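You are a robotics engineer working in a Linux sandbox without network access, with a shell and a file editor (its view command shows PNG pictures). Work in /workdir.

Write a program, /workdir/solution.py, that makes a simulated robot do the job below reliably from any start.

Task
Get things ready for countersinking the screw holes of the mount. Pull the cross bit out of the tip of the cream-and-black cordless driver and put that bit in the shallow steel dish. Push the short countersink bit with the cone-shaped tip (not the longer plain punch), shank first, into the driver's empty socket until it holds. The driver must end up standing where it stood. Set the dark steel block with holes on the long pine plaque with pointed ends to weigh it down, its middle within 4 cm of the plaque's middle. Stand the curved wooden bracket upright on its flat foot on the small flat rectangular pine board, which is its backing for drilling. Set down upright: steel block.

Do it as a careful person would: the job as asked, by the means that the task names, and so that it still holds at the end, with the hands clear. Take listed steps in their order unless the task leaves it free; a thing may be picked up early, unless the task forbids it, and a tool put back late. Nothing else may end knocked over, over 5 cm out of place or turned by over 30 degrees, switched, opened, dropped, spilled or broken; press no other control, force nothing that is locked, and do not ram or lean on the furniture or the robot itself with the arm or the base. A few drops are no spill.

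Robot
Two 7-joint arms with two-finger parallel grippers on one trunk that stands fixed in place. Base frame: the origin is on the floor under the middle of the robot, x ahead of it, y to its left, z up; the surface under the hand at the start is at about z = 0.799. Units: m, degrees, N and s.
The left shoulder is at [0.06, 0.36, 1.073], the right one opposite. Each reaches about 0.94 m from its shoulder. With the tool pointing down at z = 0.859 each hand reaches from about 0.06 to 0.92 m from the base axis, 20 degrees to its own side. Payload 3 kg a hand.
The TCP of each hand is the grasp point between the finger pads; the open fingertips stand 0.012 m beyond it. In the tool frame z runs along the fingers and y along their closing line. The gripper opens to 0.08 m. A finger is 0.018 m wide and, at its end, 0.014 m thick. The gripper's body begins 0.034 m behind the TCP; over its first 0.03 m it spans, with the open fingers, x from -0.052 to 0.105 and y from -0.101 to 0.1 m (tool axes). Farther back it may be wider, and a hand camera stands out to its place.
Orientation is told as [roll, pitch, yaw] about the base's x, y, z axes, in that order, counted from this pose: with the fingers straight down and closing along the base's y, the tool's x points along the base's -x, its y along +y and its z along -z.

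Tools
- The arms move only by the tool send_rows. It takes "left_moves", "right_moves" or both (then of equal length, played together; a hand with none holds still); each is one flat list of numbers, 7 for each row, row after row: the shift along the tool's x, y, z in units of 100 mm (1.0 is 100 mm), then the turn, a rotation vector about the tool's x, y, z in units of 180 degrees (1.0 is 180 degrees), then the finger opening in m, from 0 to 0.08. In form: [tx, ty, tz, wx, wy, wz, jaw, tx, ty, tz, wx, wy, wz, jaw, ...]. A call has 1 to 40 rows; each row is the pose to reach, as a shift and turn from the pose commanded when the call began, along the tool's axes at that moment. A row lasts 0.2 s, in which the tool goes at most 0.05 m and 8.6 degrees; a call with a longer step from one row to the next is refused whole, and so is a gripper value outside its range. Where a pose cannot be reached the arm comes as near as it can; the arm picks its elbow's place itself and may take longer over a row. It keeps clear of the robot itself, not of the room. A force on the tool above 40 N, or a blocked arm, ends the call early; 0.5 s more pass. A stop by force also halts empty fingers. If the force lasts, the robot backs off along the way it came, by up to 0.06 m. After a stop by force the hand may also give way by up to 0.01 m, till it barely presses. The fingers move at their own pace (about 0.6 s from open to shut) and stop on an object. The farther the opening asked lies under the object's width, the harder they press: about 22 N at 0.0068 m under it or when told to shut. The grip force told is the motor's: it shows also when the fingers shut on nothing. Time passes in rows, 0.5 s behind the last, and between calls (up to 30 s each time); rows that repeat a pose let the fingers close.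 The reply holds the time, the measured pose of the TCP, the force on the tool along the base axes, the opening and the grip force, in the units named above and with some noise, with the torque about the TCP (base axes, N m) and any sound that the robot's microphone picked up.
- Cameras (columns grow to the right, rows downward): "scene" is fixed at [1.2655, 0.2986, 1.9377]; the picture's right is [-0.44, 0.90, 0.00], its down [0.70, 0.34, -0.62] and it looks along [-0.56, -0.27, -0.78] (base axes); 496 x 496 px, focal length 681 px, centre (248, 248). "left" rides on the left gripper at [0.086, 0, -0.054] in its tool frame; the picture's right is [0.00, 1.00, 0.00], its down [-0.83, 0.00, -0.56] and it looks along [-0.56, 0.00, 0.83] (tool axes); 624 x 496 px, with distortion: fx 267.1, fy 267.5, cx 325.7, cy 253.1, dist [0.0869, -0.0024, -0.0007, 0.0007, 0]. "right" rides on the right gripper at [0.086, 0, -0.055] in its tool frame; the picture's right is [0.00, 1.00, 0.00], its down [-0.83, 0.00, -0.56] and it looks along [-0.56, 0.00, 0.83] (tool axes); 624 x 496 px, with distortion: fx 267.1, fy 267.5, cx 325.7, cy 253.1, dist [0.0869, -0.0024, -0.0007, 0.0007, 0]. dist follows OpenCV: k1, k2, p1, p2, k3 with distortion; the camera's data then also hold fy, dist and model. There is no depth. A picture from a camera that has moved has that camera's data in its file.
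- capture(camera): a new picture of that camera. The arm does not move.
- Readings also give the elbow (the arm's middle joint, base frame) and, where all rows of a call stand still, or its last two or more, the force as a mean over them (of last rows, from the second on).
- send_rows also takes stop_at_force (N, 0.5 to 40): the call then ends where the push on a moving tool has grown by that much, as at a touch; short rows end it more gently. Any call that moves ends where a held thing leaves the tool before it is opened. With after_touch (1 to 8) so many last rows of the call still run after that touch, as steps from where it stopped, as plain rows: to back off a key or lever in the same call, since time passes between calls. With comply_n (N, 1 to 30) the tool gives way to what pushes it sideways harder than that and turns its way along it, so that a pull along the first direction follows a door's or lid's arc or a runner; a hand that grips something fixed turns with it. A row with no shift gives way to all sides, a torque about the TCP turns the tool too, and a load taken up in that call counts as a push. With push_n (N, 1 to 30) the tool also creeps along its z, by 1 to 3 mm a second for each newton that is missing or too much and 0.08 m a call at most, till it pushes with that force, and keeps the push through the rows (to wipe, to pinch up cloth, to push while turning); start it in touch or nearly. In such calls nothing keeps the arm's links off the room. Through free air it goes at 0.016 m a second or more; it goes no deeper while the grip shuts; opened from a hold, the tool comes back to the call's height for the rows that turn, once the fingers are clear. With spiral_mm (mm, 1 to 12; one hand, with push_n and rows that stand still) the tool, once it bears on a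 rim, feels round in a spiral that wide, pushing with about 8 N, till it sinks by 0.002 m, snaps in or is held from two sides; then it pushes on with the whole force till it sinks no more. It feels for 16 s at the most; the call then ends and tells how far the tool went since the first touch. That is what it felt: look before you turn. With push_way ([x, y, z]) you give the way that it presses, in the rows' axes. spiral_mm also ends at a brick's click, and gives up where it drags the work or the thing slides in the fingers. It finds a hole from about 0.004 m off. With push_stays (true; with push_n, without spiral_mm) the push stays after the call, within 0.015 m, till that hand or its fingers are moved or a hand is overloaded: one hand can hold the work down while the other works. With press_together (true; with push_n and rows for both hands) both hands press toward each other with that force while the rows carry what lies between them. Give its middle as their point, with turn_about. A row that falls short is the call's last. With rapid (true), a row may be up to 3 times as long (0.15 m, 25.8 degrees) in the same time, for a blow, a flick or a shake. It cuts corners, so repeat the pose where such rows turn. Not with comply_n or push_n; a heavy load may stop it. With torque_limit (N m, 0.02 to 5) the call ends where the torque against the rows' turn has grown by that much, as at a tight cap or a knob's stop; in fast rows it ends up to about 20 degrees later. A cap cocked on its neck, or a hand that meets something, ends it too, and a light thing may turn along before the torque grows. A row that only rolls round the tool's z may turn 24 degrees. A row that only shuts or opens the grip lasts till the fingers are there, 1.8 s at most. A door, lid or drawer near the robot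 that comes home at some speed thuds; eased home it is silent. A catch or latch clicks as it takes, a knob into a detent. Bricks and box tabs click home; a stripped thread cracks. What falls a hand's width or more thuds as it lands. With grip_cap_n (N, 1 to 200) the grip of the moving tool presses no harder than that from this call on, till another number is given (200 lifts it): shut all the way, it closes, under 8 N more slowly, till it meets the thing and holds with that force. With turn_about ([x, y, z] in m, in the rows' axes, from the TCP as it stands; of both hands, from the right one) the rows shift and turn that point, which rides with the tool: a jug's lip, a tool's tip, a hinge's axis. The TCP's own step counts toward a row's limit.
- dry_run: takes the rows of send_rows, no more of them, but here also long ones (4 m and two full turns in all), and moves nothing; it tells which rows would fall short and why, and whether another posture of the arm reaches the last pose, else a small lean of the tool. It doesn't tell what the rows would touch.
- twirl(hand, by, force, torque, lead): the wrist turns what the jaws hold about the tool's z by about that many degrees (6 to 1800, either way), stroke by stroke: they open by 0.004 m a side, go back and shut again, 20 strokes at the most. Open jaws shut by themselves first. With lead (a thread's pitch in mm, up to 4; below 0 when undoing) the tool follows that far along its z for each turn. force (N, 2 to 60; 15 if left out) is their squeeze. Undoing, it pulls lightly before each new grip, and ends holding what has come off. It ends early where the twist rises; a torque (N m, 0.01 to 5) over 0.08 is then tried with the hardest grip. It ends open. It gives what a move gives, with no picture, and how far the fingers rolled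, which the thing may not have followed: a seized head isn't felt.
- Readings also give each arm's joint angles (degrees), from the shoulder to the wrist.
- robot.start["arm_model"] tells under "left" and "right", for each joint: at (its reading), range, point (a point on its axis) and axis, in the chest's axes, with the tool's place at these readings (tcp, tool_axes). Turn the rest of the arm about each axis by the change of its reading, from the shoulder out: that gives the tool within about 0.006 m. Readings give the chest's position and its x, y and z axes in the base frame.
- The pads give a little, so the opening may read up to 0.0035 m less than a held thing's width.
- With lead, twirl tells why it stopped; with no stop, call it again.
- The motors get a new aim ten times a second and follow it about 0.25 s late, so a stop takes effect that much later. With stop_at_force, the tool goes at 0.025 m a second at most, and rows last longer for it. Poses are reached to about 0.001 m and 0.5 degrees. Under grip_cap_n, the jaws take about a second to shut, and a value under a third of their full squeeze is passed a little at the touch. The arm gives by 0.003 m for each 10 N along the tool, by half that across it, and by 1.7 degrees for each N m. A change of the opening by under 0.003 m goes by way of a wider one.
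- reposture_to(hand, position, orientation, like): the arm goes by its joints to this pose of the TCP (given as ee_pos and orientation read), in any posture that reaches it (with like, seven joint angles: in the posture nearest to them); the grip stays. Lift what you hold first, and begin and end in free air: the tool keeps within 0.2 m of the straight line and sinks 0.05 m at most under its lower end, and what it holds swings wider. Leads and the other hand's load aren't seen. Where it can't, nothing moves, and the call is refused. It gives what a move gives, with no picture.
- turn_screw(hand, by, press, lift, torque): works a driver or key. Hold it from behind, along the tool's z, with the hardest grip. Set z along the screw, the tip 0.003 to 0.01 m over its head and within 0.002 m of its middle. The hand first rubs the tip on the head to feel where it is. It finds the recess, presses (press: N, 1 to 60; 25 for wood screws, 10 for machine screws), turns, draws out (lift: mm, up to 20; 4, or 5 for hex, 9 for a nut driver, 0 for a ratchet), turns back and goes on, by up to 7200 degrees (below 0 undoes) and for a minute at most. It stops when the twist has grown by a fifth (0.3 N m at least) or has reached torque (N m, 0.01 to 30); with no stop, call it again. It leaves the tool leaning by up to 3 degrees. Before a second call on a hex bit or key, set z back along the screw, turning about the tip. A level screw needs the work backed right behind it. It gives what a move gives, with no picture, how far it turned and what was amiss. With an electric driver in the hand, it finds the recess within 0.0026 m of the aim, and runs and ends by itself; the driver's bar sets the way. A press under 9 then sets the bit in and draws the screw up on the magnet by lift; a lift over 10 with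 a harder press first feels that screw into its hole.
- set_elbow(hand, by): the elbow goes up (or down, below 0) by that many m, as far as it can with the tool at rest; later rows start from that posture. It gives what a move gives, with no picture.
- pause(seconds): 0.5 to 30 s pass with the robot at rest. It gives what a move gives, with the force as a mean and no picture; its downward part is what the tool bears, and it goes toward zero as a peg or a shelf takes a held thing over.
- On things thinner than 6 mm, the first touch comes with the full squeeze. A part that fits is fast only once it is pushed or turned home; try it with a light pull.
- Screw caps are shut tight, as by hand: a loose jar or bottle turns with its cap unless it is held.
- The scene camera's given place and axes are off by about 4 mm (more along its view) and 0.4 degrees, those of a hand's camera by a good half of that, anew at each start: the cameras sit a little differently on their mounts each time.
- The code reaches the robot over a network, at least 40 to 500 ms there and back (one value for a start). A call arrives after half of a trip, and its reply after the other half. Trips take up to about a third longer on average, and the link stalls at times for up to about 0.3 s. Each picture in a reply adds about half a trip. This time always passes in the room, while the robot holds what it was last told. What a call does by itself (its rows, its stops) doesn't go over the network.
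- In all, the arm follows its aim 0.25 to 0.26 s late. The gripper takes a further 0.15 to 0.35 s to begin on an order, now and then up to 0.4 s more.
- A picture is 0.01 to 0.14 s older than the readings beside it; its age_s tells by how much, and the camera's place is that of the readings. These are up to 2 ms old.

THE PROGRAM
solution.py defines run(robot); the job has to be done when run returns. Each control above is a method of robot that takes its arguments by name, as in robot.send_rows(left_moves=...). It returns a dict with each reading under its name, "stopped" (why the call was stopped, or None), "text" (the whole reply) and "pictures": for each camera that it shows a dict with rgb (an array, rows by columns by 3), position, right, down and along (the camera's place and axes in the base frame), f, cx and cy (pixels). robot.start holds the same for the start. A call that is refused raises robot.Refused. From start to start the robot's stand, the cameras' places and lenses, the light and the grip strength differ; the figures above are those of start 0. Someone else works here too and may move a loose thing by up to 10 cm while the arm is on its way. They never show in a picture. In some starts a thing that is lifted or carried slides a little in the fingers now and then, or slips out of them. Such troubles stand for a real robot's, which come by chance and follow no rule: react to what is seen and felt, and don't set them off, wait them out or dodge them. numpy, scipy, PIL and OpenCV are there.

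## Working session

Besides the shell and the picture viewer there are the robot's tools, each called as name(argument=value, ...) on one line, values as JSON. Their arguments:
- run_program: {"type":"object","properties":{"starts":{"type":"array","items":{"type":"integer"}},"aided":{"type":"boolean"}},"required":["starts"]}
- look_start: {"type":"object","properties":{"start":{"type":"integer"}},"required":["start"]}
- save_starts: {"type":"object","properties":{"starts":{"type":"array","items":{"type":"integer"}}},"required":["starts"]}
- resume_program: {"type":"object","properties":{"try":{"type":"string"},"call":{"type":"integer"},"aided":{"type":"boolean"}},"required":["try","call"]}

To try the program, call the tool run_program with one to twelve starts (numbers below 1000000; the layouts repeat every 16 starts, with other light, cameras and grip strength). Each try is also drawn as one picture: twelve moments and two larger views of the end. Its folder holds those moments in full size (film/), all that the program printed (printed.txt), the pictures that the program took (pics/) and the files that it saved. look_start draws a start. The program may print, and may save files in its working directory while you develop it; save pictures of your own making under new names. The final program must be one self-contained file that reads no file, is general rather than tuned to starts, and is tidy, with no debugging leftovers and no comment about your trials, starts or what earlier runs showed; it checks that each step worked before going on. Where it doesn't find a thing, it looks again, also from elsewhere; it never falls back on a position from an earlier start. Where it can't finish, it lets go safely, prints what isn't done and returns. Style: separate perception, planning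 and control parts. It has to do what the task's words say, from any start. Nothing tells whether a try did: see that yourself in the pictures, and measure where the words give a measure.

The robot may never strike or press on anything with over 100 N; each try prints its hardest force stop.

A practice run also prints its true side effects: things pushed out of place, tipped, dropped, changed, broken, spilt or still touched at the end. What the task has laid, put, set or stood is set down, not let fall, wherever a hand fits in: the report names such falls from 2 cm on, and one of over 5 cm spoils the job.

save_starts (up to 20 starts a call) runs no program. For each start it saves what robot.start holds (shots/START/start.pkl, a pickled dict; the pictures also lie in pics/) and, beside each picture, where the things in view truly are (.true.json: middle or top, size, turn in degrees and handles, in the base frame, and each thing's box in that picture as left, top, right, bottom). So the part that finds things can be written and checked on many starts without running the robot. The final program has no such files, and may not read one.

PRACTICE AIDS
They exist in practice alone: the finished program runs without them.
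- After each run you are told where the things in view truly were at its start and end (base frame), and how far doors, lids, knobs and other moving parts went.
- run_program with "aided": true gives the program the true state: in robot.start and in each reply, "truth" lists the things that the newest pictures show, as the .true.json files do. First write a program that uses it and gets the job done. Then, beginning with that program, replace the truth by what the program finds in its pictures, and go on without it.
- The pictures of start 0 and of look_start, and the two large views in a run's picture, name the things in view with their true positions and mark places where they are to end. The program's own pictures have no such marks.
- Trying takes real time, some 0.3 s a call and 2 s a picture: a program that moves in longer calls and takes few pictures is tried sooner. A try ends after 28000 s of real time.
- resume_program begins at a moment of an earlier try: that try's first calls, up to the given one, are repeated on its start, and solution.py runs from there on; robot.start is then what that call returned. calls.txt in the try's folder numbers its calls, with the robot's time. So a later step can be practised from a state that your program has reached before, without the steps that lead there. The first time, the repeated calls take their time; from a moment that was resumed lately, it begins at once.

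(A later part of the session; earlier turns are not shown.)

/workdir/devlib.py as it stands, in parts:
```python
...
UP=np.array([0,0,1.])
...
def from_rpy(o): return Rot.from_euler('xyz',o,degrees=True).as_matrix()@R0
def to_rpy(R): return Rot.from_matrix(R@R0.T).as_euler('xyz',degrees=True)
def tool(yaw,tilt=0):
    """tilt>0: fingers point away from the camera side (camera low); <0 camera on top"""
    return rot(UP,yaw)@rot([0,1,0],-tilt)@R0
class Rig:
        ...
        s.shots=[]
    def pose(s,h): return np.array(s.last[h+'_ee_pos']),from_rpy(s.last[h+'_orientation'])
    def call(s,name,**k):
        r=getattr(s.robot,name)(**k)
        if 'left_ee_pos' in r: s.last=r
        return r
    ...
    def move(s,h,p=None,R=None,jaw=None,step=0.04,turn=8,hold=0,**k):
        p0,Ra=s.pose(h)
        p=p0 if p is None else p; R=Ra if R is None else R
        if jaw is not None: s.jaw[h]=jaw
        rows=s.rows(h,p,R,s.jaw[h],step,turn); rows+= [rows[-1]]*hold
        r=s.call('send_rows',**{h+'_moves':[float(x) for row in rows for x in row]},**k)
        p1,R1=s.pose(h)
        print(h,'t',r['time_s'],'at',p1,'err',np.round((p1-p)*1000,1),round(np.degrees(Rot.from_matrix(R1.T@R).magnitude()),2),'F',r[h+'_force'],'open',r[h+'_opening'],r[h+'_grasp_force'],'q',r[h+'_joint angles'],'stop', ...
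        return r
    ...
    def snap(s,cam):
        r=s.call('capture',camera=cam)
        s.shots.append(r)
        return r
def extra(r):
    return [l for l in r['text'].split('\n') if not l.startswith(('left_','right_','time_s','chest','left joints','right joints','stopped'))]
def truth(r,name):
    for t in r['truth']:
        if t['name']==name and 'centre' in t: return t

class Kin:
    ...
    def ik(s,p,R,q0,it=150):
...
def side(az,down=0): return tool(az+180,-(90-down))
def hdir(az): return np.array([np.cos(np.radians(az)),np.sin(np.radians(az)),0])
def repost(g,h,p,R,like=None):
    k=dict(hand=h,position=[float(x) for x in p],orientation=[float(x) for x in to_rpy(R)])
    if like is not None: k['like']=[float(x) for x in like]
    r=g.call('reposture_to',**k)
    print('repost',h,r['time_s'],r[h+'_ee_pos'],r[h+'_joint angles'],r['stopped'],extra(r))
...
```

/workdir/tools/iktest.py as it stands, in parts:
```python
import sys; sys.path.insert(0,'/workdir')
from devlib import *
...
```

```bash
cd /workdir; cat > devlib2.py <<'E'
from devlib import *
import warnings; warnings.simplefilter('ignore')
np.set_printoptions(precision=4,suppress=True,linewidth=200)
class A:
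    def __init__(s,G,h):
        s.G=G; s.h=h; s.kin=Kin(G.robot.start,h); s.aim=s.pose(); s.jaw=0.08 if s.get('opening')>0.075 else (0 if s.get('grasp_force')>5 else s.get('opening'))
    def get(s,k): return s.G.last[s.h+'_'+k]
    def pose(s): return np.array(s.get('ee_pos')),from_rpy(s.get('orientation'))
    def send(s,poses,**k):
        p0,R0_=s.aim; rows=[]
        for p,R in poses: rows+=[*(R0_.T@(p-p0)*10),*(Rot.from_matrix(R0_.T@R).as_rotvec()/np.pi),s.jaw]
        r=s.G.call('send_rows',**{s.h+'_moves':[float(x) for x in rows]},**k)
        p,R=s.pose()
        ok=np.linalg.norm(p-poses[-1][0])<0.004 and Rot.from_matrix(R.T@poses[-1][1]).magnitude()<0.03 and not r['stopped']
        s.aim=poses[-1] if ok else (p,R)
        if not ok or extra(r): print('   !',s.h,r['time_s'],p,(p-poses[-1][0]),(r['stopped'] or '')[:110],extra(r),s.get('joint angles'))
        return r
    def go(s,p=None,R=None,jaw=None,step=0.035,turn=7,hold=0,**k):
        p0,Ra=s.aim; p=p0 if p is None else np.array(p,float); R=Ra if R is None else R
        if jaw is not None: s.jaw=jaw
        w=Rot.from_matrix(Ra.T@R).as_rotvec()
        n=int(max(1,np.ceil(np.linalg.norm(p-p0)/step),np.ceil(np.degrees(np.linalg.norm(w))/turn)))
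        poses=[(p0+(p-p0)*i/n,Ra@Rot.from_rotvec(w*i/n).as_matrix()) for i in range(1,n+1)]
        return s.send(poses+[poses[-1]]*hold,**k)
    def by(s,d,**k): return s.go(s.aim[0]+d,**k)
    def fine(s,p,R=None,**k):
        s.go(p,R,**k); es=[]
        for i in range(4):
            e=p-s.pose()[0]; es.append(round(np.linalg.norm(e)*1000,1))
            if np.linalg.norm(e)<0.0004: break
            s.by(0.7*e)
        print('   fine',es)
    def grip(s,jaw,**k): return s.go(jaw=jaw,hold=1,**k)
    def repost(s,p,R,seed):
        q,e=s.kin.ik(p,R,seed)
        r=s.G.call('reposture_to',hand=s.h,position=[float(x) for x in p],orientation=[float(x) for x in to_rpy(R)],like=[float(x) for x in q])
        s.aim=(np.array(p),R)
        print('   repost',s.h,q.round(0),s.get('joint angles'),r['stopped'],extra(r))
E
cat > solution.py <<'E'
import sys; sys.path.insert(0,'/workdir')
from devlib2 import *
def run(robot):
    G=Rig(robot); L=A(G,'left'); Rr=A(G,'right'); known={}
    def note(r,tag):
        for t in r.get('truth',[]):
            if 'centre' in t: known[t['name']]=t
    def look(cam,name,tag=''):
        old=known.get(name); r=G.snap(cam); t=truth(r,name)
        if t is None and cam!='scene': r=G.snap('scene'); t=truth(r,name)
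        note(r,tag)
        if t is None: print('NOT SEEN',name); t=old
        print(tag,G.last['time_s'],name,t['centre'],t.get('yaw'),t.get('tilt'),'MOVED' if old and tag.startswith('pre') and np.linalg.norm(np.array(old['centre'])-t['centre'])>0.004 else '')
        return np.array(t['centre']),t
    def inhand(a,name,tag):
        c,t=look(a.h,name,'  '); p,R=a.pose(); print('     HELD',tag,name,(R.T@(c-p)*1000).round(1),a.get('opening'),a.get('grasp_force'))
        return R.T@(c-p)
    note(robot.start,'')
    def hold(a,az,seed):
        D=np.array(known['cordless driver']['centre']); H=side(az)
        D[2]=0.925
        a.repost(D-hdir(az)*0.14+UP*0.2,H,seed)
        a.go(D-hdir(az)*0.12+UP*0.06)
        D,_=look(a.h,'cordless driver','pre1'); D[2]=0.925
        a.go(D-hdir(az)*0.06)
        D,_=look(a.h,'cordless driver','pre2'); D[2]=0.925
        a.fine(D); a.grip(0); return D
    def unhold(a,az):
        a.grip(0.08); a.by(-hdir(az)*0.1); a.by(-hdir(az)*0.04+UP*0.2)
    D=np.array(known['cordless driver']['centre'])
    R=tool(30,55)
    Rr.go([*(D-hdir(30)*0.08)[:2],1.12],R,jaw=0.03)
    D=hold(L,-65,[-1,68,54,79,127,27,-4])
    D[2]=1.033; Rr.go(D-R[:,2]*0.04); Rr.fine(D); Rr.grip(0); Rr.by(UP*0.03,step=0.005)
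    inhand(Rr,'cross bit','pulled')
    unhold(L,-65)
    P=np.array(known['steel dish']['centre'])
    Rr.go([P[0]-0.02,P[1],1.06]); inhand(Rr,'cross bit','carry')
    Rr.go([P[0],P[1],0.9],tool(30,-25)); inhand(Rr,'cross bit','turned')
    P,_=look('right','steel dish','pre')
    Rr.go([P[0],P[1],0.825]); Rr.by(-UP*0.02,stop_at_force=3); Rr.grip(0.02); Rr.by(UP*0.1); look('right','cross bit','laid')
    Rr.go([0.55,-0.35,1.15],tool(0,0),jaw=0.08)
    B=np.array(known['countersink bit']['centre']); a=hdir(106); T=tool(-74,0)
    L.repost(B+UP*0.32,T,[10,40,20,80,-15,62,-47])
    B,_=look('left','countersink bit','pre0')
    L.go(B+UP*0.06,jaw=0.03); B,t=look('left','countersink bit','pre1')
    a=hdir(t['yaw']+5); T=tool(t['yaw']+5-180,0)
    L.go(B+UP*0.06,T); L.fine(B+a*0.005+UP*0.016); look('left','countersink bit','pre2')
    L.by(-UP*0.012,stop_at_force=2,step=0.002); L.grip(0); inhand(L,'countersink bit','grip')
    L.by(UP*0.03,step=0.01); inhand(L,'countersink bit','lift1')
    L.by(UP*0.29); inhand(L,'countersink bit','lift2')
    D=np.array(known['cordless driver']['centre']); I=side(-90)
    L.repost(np.array([D[0],D[1]+0.12,1.13]),I,[11,64,30,70,87,54,44]); inhand(L,'countersink bit','turned')
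    D=hold(Rr,60,[-43,50,53,115,100,46,16])
    S,_=look('right','driver socket','sock'); o=inhand(L,'countersink bit','before')
    if np.linalg.norm(o)<0.03:
        L.go(S+UP*0.06-I@o); L.fine(S+UP*0.041-I@o); G.snap('right'); G.snap('left')
        r=L.go(hold=2,push_n=12,spiral_mm=3,push_way=[-1,0,0]); inhand(L,'countersink bit','in')
        L.grip(0.03)
    L.by(hdir(90)*0.1,jaw=0.08); unhold(Rr,60)
    Rr.repost(np.array([0.5,-0.35,1.2]),tool(0,0),Rr.kin.at)
    L.by(UP*0.13)
    for name,goal,gz in(('steel setup block','pine plaque',0.835),('wooden bracket','pine blank',0.856)):
        B=np.array(known[name]['centre']); yaw=known[name]['yaw']
        if name[0]=='s': L.repost(np.array([B[0]-0.05,B[1],1.15]),tool(yaw,0),[10,40,20,80,-15,62,-47])
        L.go([B[0],B[1],1.0],tool(yaw,0),jaw=0.05); B,t=look('left',name,'pre0')
        L.go([B[0],B[1],0.91],tool(t['yaw'],0)); B,t=look('left',name,'pre1')
        L.go([B[0],B[1],0.91],tool(t['yaw'],0)); L.go([B[0],B[1],gz]); look('left',name,'pre2')
        L.grip(0); inhand(L,name,'grip'); L.by(UP*0.04,step=0.015); inhand(L,name,'lift'); print('     F',L.get('force'),L.get('moment'))
        P=np.array(known[goal]['centre']); L.go([P[0],P[1],gz+0.04],tool(0,0),step=0.025); o=inhand(L,name,'carry')
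        P,_=look('left',goal,'pre'); L.go([P[0],P[1],gz+0.04]); L.by(-UP*0.03,stop_at_force=4); L.grip(0.05); L.by(UP*0.12); look('left',name,'set')
    G.snap('scene')
E
```

```text
(no output)
```

run_program(starts=[0,1], aided=true)

```text
start 0: the program crashed; ended at 67 s after 54 calls; force stops 0; side effects: none; picture: runs/010_start0/film.png
truly, at the start (base frame, m): driver socket middle [0.7, -0.17, 1.0], turned to 0.0 degrees (shut 0.0, open 360.0); steel dish top [0.67, -0.33, 0.801], turned -90.0 degrees; countersink bit middle [0.722, 0.058, 0.805], turned 101.0 degrees; steel setup block middle [0.652, 0.218, 0.827], turned -55.0 degrees; pine plaque middle [0.588, 0.049, 0.811], turned -90.0 degrees; wooden bracket middle [0.733, 0.217, 0.838], turned 11.0 degrees; pine blank middle [0.45, 0.15, 0.812], turned -90.0 degrees; cross bit middle [0.7, -0.17, 1.021], turned -90.0 degrees; driver forward button middle [0.7, -0.193, 0.954], slid to -0.0 (shut 0.0, open 0.003); driver reverse button middle [0.7, -0.193, 0.934], slid to -0.0 (shut 0.0, open 0.003); cordless driver middle [0.7, -0.17, 0.894], turned -90.0 degrees; steel dish middle [0.67, -0.33, 0.807], turned -90.0 degrees; blue screwdriver middle [0.464, -0.282, 0.815], turned 26.0 degrees
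truly, at the end (base frame, m): driver socket middle [0.7, -0.17, 1.0], turned to 0.1 degrees (shut 0.0, open 360.0); steel dish top [0.672, -0.332, 0.801], turned -91.0 degrees; countersink bit middle [0.722, 0.056, 1.125], turned 16.0 degrees; steel setup block middle [0.652, 0.218, 0.827], turned -55.0 degrees; pine plaque middle [0.588, 0.049, 0.811], turned -90.0 degrees; wooden bracket middle [0.733, 0.217, 0.838], turned 11.0 degrees; pine blank middle [0.45, 0.15, 0.812], turned -90.0 degrees; driver forward button middle [0.7, -0.193, 0.954], slid to -0.0 (shut 0.0, open 0.003); driver reverse button middle [0.7, -0.193, 0.934], slid to -0.0 (shut 0.0, open 0.003); cordless driver middle [0.7, -0.17, 0.894], turned -90.0 degrees; screw case catch middle [0.826, -0.01, 0.817], turned to -0.0 degrees (shut 0.0, open 80.0); screw case lid middle [0.859, 0.026, 0.82], turned to -0.0 degrees (shut 0.0, open 115.0); cutting mat middle [0.616, 0.057, 0.8], turned -90.0 degrees; wood screw middle [0.856, 0.016, 0.807], turned -83.0 degrees; clear screw case middle [0.858, 0.027, 0.809], turned -90.0 degrees; wood screw middle [0.856, 0.003, 0.807], turned -90.0 degrees
truly, parts that move: driver socket turns from 0 (shut) to 360 (open) degrees: 0 at the start, 0 to 0.1 on the way, 0.1 at the end; driver forward button slides from 0 (shut) to 3 (open) mm: -0 at the start, -0 to -0 on the way, -0 at the end; driver reverse button slides from 0 (shut) to 3 (open) mm: -0 at the start, -0 to -0 on the way, -0 at the end; screw case catch turns from 0 (shut) to 80 (open) degrees: -0 at the start, -0 to -0 on the way, -0 at the end; screw case lid turns from 0 (shut) to 115 (open) degrees: -0 at the start, -0 to -0 on the way, -0 at the end
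 HELD carry cross bit [10.   0.   6.9] 0.0063 21.9
   36.8 cross bit [0.661, -0.334, 0.898] -66.0 79 
     HELD turned cross bit [8.7 0.3 7.1] 0.0063 21.8
pre 36.8 steel dish [0.67, -0.33, 0.807] -90.0 0 
   ! right 39.9 [ 0.6706 -0.3288  0.8178] [0.0006 0.0012 0.0128] stopped in row 1 (right hand): the force on the tool changed by as much as was asked; the commanded pose now l [] [28.3, 47.1, -27.6, 90.7, 10.3, 69.6, -30.9]
laid 42.7 cross bit [0.657, -0.33, 0.806] 53.0 90 
   ! right 45.3 [ 0.5476 -0.3519  1.1472] [-0.0024 -0.0019 -0.0028]  [] [38.9, -16.3, -34.3, 121.9, -9.8, 71.6, 8.8]
   repost left [ 13.  36.  19.  60. -11.  86. -45.] [11.4, 36.8, 21.7, 59.5, -12.9, 85.9, -44.1] None []
pre0 50.1 countersink bit [0.722, 0.058, 0.805] 101.0 90 
pre1 52.6 countersink bit [0.722, 0.058, 0.805] 101.0 90 
   fine [np.float64(1.8), np.float64(0.8), np.float64(0.8), np.float64(1.1)]
pre2 58.4 countersink bit [0.722, 0.058, 0.805] 101.0 90 
   ! left 60.4 [0.7209 0.063  0.8143] [ 0.0002 -0.0002  0.0054] stopped in row 6 (left hand): the force on the tool changed by as much as was asked; the commanded pose now li [] [12.4, 51.0, 15.1, 81.5, -15.2, 49.5, -42.1]
   61.9 countersink bit [0.722, 0.058, 0.806] 16.0 90 
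     HELD grip countersink bit [-5.2 -0.3  8.3] 0.0067 21.4
   63.6 countersink bit [0.721, 0.058, 0.835] 16.0 90 
     HELD lift1 countersink bit [-4.8  0.3  9.1] 0.0067 21.8
   66.4 countersink bit [0.722, 0.056, 1.125] 16.0 90 
     HELD lift2 countersink bit [-5.   0.2  8.4] 0.0067 21.8
Traceback (most recent call last):
  File "solution.py", line 53, in run
    L.repost(np.array([D[0],D[1]+0.12,1.13]),I,[11,64,30,70,87,54,44]); inhand(L,'countersink bit','turned')
    ~~~~~~~~^^^^^^^^^^^^^^^^^^^^^^^^^^^^^^^^^^^^^^^^^^^^^^^^^^^^^^^^^^
  File "/workdir/devlib2.py", line 36, in repost
    r=s.G.call('reposture_to',hand=s.h,position=[float(x) for x in p],orientation=[float(x) for x in to_rpy(R)],like=[float(x) for x in q])
  File "/workdir/devlib.py", line 18, in call
    r=getattr(s.robot,name)(**k)
Refused: it found no way there; nothing moved

start 1: the program crashed; ended at 72 s after 51 calls; force stops 0; side effects: none; picture: runs/010_start1/film.png
truly, at the start (base frame, m): driver socket middle [0.65, -0.12, 1.0], turned to 0.0 degrees (shut 0.0, open 360.0); steel dish top [0.62, -0.28, 0.801], turned -90.0 degrees; countersink bit middle [0.672, 0.108, 0.805], turned 101.0 degrees; steel setup block middle [0.602, 0.268, 0.827], turned -55.0 degrees; pine plaque middle [0.538, 0.099, 0.811], turned -90.0 degrees; wooden bracket middle [0.683, 0.267, 0.838], turned 11.0 degrees; pine blank middle [0.4, 0.2, 0.812], turned -90.0 degrees; cross bit middle [0.65, -0.12, 1.021], turned -90.0 degrees; driver forward button middle [0.65, -0.143, 0.954], slid to -0.0 (shut 0.0, open 0.003); driver reverse button middle [0.65, -0.143, 0.934], slid to -0.0 (shut 0.0, open 0.003); cordless driver middle [0.65, -0.12, 0.894], turned -90.0 degrees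; cutting mat middle [0.566, 0.107, 0.8], turned -90.0 degrees; slotted pine stand middle [0.853, 0.285, 0.843], turned -90.0 degrees
truly, at the end (base frame, m): driver socket middle [0.65, -0.12, 1.0], turned to -0.1 degrees (shut 0.0, open 360.0); steel dish top [0.62, -0.28, 0.801], turned -90.0 degrees; countersink bit middle [0.672, 0.107, 1.124], turned -163.0 degrees; steel setup block middle [0.602, 0.268, 0.827], turned -55.0 degrees; pine plaque middle [0.538, 0.099, 0.811], turned -90.0 degrees; wooden bracket middle [0.683, 0.267, 0.838], turned 11.0 degrees; pine blank middle [0.4, 0.2, 0.812], turned -90.0 degrees; driver forward button middle [0.65, -0.143, 0.954], slid to -0.0 (shut 0.0, open 0.003); driver reverse button middle [0.65, -0.143, 0.934], slid to -0.0 (shut 0.0, open 0.003); cordless driver middle [0.65, -0.12, 0.894], turned -90.0 degrees; screw case catch middle [0.776, 0.04, 0.817], turned to -0.0 degrees (shut 0.0, open 80.0); screw case lid middle [0.809, 0.076, 0.82], turned to -0.0 degrees (shut 0.0, open 115.0); sanding block middle [0.55, -0.43, 0.814], turned -20.0 degrees; cutting mat middle [0.566, 0.107, 0.8], turned -90.0 degrees; cross bit middle [0.612, -0.292, 0.806], turned -62.0 degrees; wood screw middle [0.806, 0.066, 0.807], turned -83.0 degrees
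truly, parts that move: driver socket turns from 0 (shut) to 360 (open) degrees: 0 at the start, -0.1 to 0 on the way, -0.1 at the end; driver forward button slides from 0 (shut) to 3 (open) mm: -0 at the start, -0 to -0 on the way, -0 at the end; driver reverse button slides from 0 (shut) to 3 (open) mm: -0 at the start, -0 to -0 on the way, -0 at the end; screw case catch turns from 0 (shut) to 80 (open) degrees: -0 at the start, -0 to -0 on the way, -0 at the end; screw case lid turns from 0 (shut) to 115 (open) degrees: -0 at the start, -0 to -0 on the way, -0 at the end
 [0.649, -0.119, 1.051] -90.0 1 
     HELD pulled cross bit [10.7  0.3  6.9] 0.0061 27.3
   36.9 cross bit [0.599, -0.281, 1.048] -90.0 1 
     HELD carry cross bit [10.5 -0.5  6.2] 0.0061 26.5
   40.8 cross bit [0.609, -0.287, 0.898] -66.0 79 
     HELD turned cross bit [10.7  0.1  7.2] 0.0061 27.7
pre 40.8 steel dish [0.62, -0.28, 0.807] -90.0 0 
   ! right 44.6 [ 0.6208 -0.2792  0.8178] [0.0008 0.0008 0.0128] stopped in row 1 (right hand): the force on the tool changed by as much as was asked; the commanded pose now l [] [148.5, -51.2, -130.1, 99.9, -44.3, 77.6, 7.5]
laid 47.7 cross bit [0.612, -0.292, 0.806] -62.0 90 
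   repost left [  4.  20.  22.  85.  -8.  76. -47.] [3.3, 20.5, 23.2, 84.6, -8.0, 76.5, -47.1] None []
pre0 54.8 countersink bit [0.672, 0.108, 0.805] 101.0 90 
pre1 57.6 countersink bit [0.672, 0.108, 0.805] 101.0 90 
   fine [np.float64(1.5), np.float64(0.4)]
pre2 61.4 countersink bit [0.672, 0.108, 0.805] 101.0 90 
   ! left 64.0 [0.67   0.114  0.8144] [0.0001 0.0004 0.0053] stopped in row 6 (left hand): the force on the tool changed by as much as was asked; the commanded pose now li [] [6.4, 40.6, 16.9, 101.4, -16.9, 40.5, -41.6]
   65.6 countersink bit [0.672, 0.108, 0.806] -163.0 90 
     HELD grip countersink bit [-6.3  0.3  8.4] 0.0067 27.4
   67.7 countersink bit [0.671, 0.108, 0.836] -164.0 90 
     HELD lift1 countersink bit [-5.7  0.1  8.5] 0.0067 27.0
   70.8 countersink bit [0.672, 0.106, 1.124] -163.0 90 
     HELD lift2 countersink bit [-6.3 -0.8  8.6] 0.0067 27.4
Traceback (most recent call last):
  File "solution.py", line 53, in run
    L.repost(np.array([D[0],D[1]+0.12,1.13]),I,[11,64,30,70,87,54,44]); inhand(L,'countersink bit','turned')
    ~~~~~~~~^^^^^^^^^^^^^^^^^^^^^^^^^^^^^^^^^^^^^^^^^^^^^^^^^^^^^^^^^^
  File "/workdir/devlib2.py", line 36, in repost
    r=s.G.call('reposture_to',hand=s.h,position=[float(x) for x in p],orientation=[float(x) for x in to_rpy(R)],like=[float(x) for x in q])
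  File "/workdir/devlib.py", line 18, in call
    r=getattr(s.robot,name)(**k)
Refused: it found no way there; nothing moved
```

```bash
cd /workdir; cat >> devlib2.py <<'E'
def _repost(s,p,R,seed):
    p=np.array(p,float)
    q1,e=s.kin.ik(p,R,seed); q0=np.array(s.get('joint angles')); p0=s.pose()[0]
    n=int(max(1,np.ceil(np.abs(q1-q0).max()/55)))
    for i in range(1,n+1):
        q=q0+(q1-q0)*i/n; pi=p0+(p-p0)*i/n; Ri=R
        if i<n:
            for k in range(20):
                pk,Ri,P,Ax=s.kin.fk(q); J=np.cross(Ax,pk-P).T
                q=np.clip(q+np.degrees(J.T@np.linalg.solve(J@J.T+1e-3*np.eye(3),pi-pk))*0.5,s.kin.rng[:,0]+5,s.kin.rng[:,1]-5)
            pi,Ri,_,_=s.kin.fk(q)
        r=s.G.call('reposture_to',hand=s.h,position=[float(x) for x in pi],orientation=[float(x) for x in to_rpy(Ri)],like=[float(x) for x in q])
    s.aim=(p,R)
    print('   repost',n,s.h,q.round(0),s.get('joint angles'),r['stopped'],extra(r))
A.repost=_repost
E
sed -i 's/es.append(round(np.linalg.norm(e)\*1000,1))/es.append(float(round(np.linalg.norm(e)*1000,1)))/' devlib2.py
sed -i "s/Rr.go(\[\*(D-hdir(30)\*0.08)\[:2\],1.12\],R,jaw=0.03)/Rr.repost([*(D-hdir(30)*0.08)[:2],1.12],R,[-39,29,59,131,2,-24,-30]); Rr.go(jaw=0.03)/; s/Rr.go(\[P\[0\],P\[1\],0.9\],tool(30,-25))/Rr.repost([P[0],P[1],0.93],tool(30,-25),[3,48,0,82,1,80,-28])/" solution.py; grep -n "Rr.repost" solution.py
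```

```text
32:    Rr.repost([*(D-hdir(30)*0.08)[:2],1.12],R,[-39,29,59,131,2,-24,-30]); Rr.go(jaw=0.03)
39:    Rr.repost([P[0],P[1],0.93],tool(30,-25),[3,48,0,82,1,80,-28]); inhand(Rr,'cross bit','turned')
61:    Rr.repost(np.array([0.5,-0.35,1.2]),tool(0,0),Rr.kin.at)
```

run_program(starts=[0], aided=true)

```text
start 0: the program ran to its end; ended at 161 s after 130 calls; force stops 0; side effects: none; picture: runs/011_start0/film.png
truly, at the start (base frame, m): driver socket middle [0.7, -0.17, 1.0], turned to 0.0 degrees (shut 0.0, open 360.0); steel dish top [0.67, -0.33, 0.801], turned -90.0 degrees; countersink bit middle [0.722, 0.058, 0.805], turned 101.0 degrees; steel setup block middle [0.652, 0.218, 0.827], turned -55.0 degrees; pine plaque middle [0.588, 0.049, 0.811], turned -90.0 degrees; wooden bracket middle [0.733, 0.217, 0.838], turned 11.0 degrees; pine blank middle [0.45, 0.15, 0.812], turned -90.0 degrees; cross bit middle [0.7, -0.17, 1.021], turned -90.0 degrees; driver forward button middle [0.7, -0.193, 0.954], slid to -0.0 (shut 0.0, open 0.003); driver reverse button middle [0.7, -0.193, 0.934], slid to -0.0 (shut 0.0, open 0.003); cordless driver middle [0.7, -0.17, 0.894], turned -90.0 degrees; steel dish middle [0.67, -0.33, 0.807], turned -90.0 degrees; blue screwdriver middle [0.464, -0.282, 0.815], turned 26.0 degrees
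truly, at the end (base frame, m): driver socket middle [0.699, -0.17, 1.0], turned to 0.2 degrees (shut 0.0, open 360.0); steel dish top [0.67, -0.33, 0.801], turned -90.0 degrees; countersink bit middle [0.699, -0.17, 1.02], turned 91.0 degrees; steel setup block middle [0.587, 0.048, 0.846], turned 0.0 degrees; pine plaque middle [0.588, 0.049, 0.811], turned -90.0 degrees; wooden bracket middle [0.449, 0.15, 0.857], turned 0.0 degrees; pine blank middle [0.45, 0.15, 0.812], turned -90.0 degrees; cutting mat middle [0.616, 0.057, 0.8], turned -90.0 degrees; centre punch middle [0.508, -0.072, 0.806], turned 42.0 degrees; driver forward button middle [0.699, -0.193, 0.954], slid to -0.0 (shut 0.0, open 0.003); driver reverse button middle [0.699, -0.193, 0.934], slid to -0.0 (shut 0.0, open 0.003); blue screwdriver middle [0.464, -0.282, 0.815], turned 26.0 degrees; cordless driver middle [0.699, -0.17, 0.894], turned -90.0 degrees; sanding block middle [0.6, -0.48, 0.814], turned -20.0 degrees; cross bit middle [0.66, -0.34, 0.807], turned -64.0 degrees; steel dish middle [0.67, -0.33, 0.807], turned -90.0 degrees
truly, parts that move: driver socket turns from 0 (shut) to 360 (open) degrees: 0 at the start, 0 to 0.3 on the way, 0.2 at the end; driver forward button slides from 0 (shut) to 3 (open) mm: -0 at the start, -0 to -0 on the way, -0 at the end; driver reverse button slides from 0 (shut) to 3 (open) mm: -0 at the start, -0 to -0 on the way, -0 at the end; screw case catch turns from 0 (shut) to 80 (open) degrees: -0 at the start, -0 to -0 on the way, -0 at the end; screw case lid turns from 0 (shut) to 115 (open) degrees: -0 at the start, -0 to -0 on the way, -0 at the end
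e countersink bit [-5.9  0.   9. ] 0.0063 21.9
   fine [1.8, 0.8, 0.7, 0.3]
   ! left 104.0 [ 0.699  -0.1621  1.0254] [ 0.0013 -0.0015 -0.0203] stopped in row 3 (left hand): it sank and bears again, or is held from two sides; the commanded pose is now th ['the left tool went since the first touch: [0.0002, -0.0007, -0.0181]', 'heard: snap'] [2.0, 55.5, 42.3, 76.9, 80.5, 47.9, 50.2]
   104.0 countersink bit [0.699, -0.171, 1.02] 91.0 0 
     HELD in countersink bit [-5.5  0.   8.9] 0.0063 21.6
   repost 2 right [  2. -22.  -0. 122.  -0.  79.   1.] [1.7, -21.8, -0.4, 122.4, 0.1, 79.4, 1.3] None []
   repost 2 left [ -4.  -0.  19. 107.   0.  73. -40.] [-12.8, -0.4, 27.2, 107.2, 0.4, 73.0, -40.8] None []
pre0 124.1 steel setup block [0.652, 0.218, 0.827] -55.0 0 
pre1 125.7 steel setup block [0.652, 0.218, 0.827] -55.0 0 
pre2 128.1 steel setup block [0.652, 0.218, 0.827] -55.0 0 
   130.6 steel setup block [0.652, 0.218, 0.827] -55.0 0 
     HELD grip steel setup block [-0.2 -0.2  9.4] 0.0252 21.3
   132.1 steel setup block [0.652, 0.218, 0.865] -55.0 0 
     HELD lift steel setup block [-1.  -0.1  8.8] 0.0252 22.2
     F [0.0, 0.5, -4.8] [-0.02, 0.0, 0.04]
   134.7 steel setup block [0.588, 0.049, 0.865] 0.0 0 
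     HELD carry steel setup block [-0.3  0.1  8.6] 0.0252 21.9
pre 134.7 pine plaque [0.588, 0.049, 0.811] -90.0 0 
   ! left 138.0 [0.587  0.0486 0.8555] [-0.001  -0.0004  0.0105] stopped in row 1 (left hand): the force on the tool changed by as much as was asked; the commanded pose now li [] [15.5, 29.1, 15.5, 113.4, -11.7, 39.1, 38.4]
set 141.0 steel setup block [0.587, 0.048, 0.846] 0.0 0 
pre0 143.4 wooden bracket [0.733, 0.217, 0.838] 11.0 0 
pre1 145.0 wooden bracket [0.733, 0.217, 0.838] 11.0 0 
pre2 147.3 wooden bracket [0.733, 0.217, 0.838] 11.0 0 
   149.2 wooden bracket [0.733, 0.217, 0.838] 11.0 0 
     HELD grip wooden bracket [ 1.1 -0.4 18.9] 0.0189 22.3
   150.7 wooden bracket [0.733, 0.217, 0.877] 11.0 0 
     HELD lift wooden bracket [ 1.4  0.3 18.9] 0.0189 22.3
     F [0.4, -0.8, -0.9] [0.03, 0.03, 0.0]
   154.1 wooden bracket [0.449, 0.15, 0.878] 0.0 0 
     HELD carry wooden bracket [ 1.6 -0.4 18.2] 0.0189 22.3
pre 154.1 pine blank [0.45, 0.15, 0.812] -90.0 1 
   ! left 157.3 [0.4504 0.1498 0.8764] [ 0.0004 -0.0002  0.0104] stopped in row 1 (left hand): the force on the tool changed by as much as was asked; the commanded pose now li [] [10.8, 3.6, 17.1, 148.6, -2.8, 27.6, 30.3]
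set 160.3 wooden bracket [0.449, 0.15, 0.857] 0.0 1
```

```bash
cd /workdir; cat >> solution.py <<'E'
_run=run
def run(robot):
    import contextlib,traceback
    with open('log.txt','w') as f, contextlib.redirect_stdout(f):
        try: _run(robot)
        except Exception: traceback.print_exc(file=f)
E
cp solution.py aided1.py
```

```text
(no output)
```

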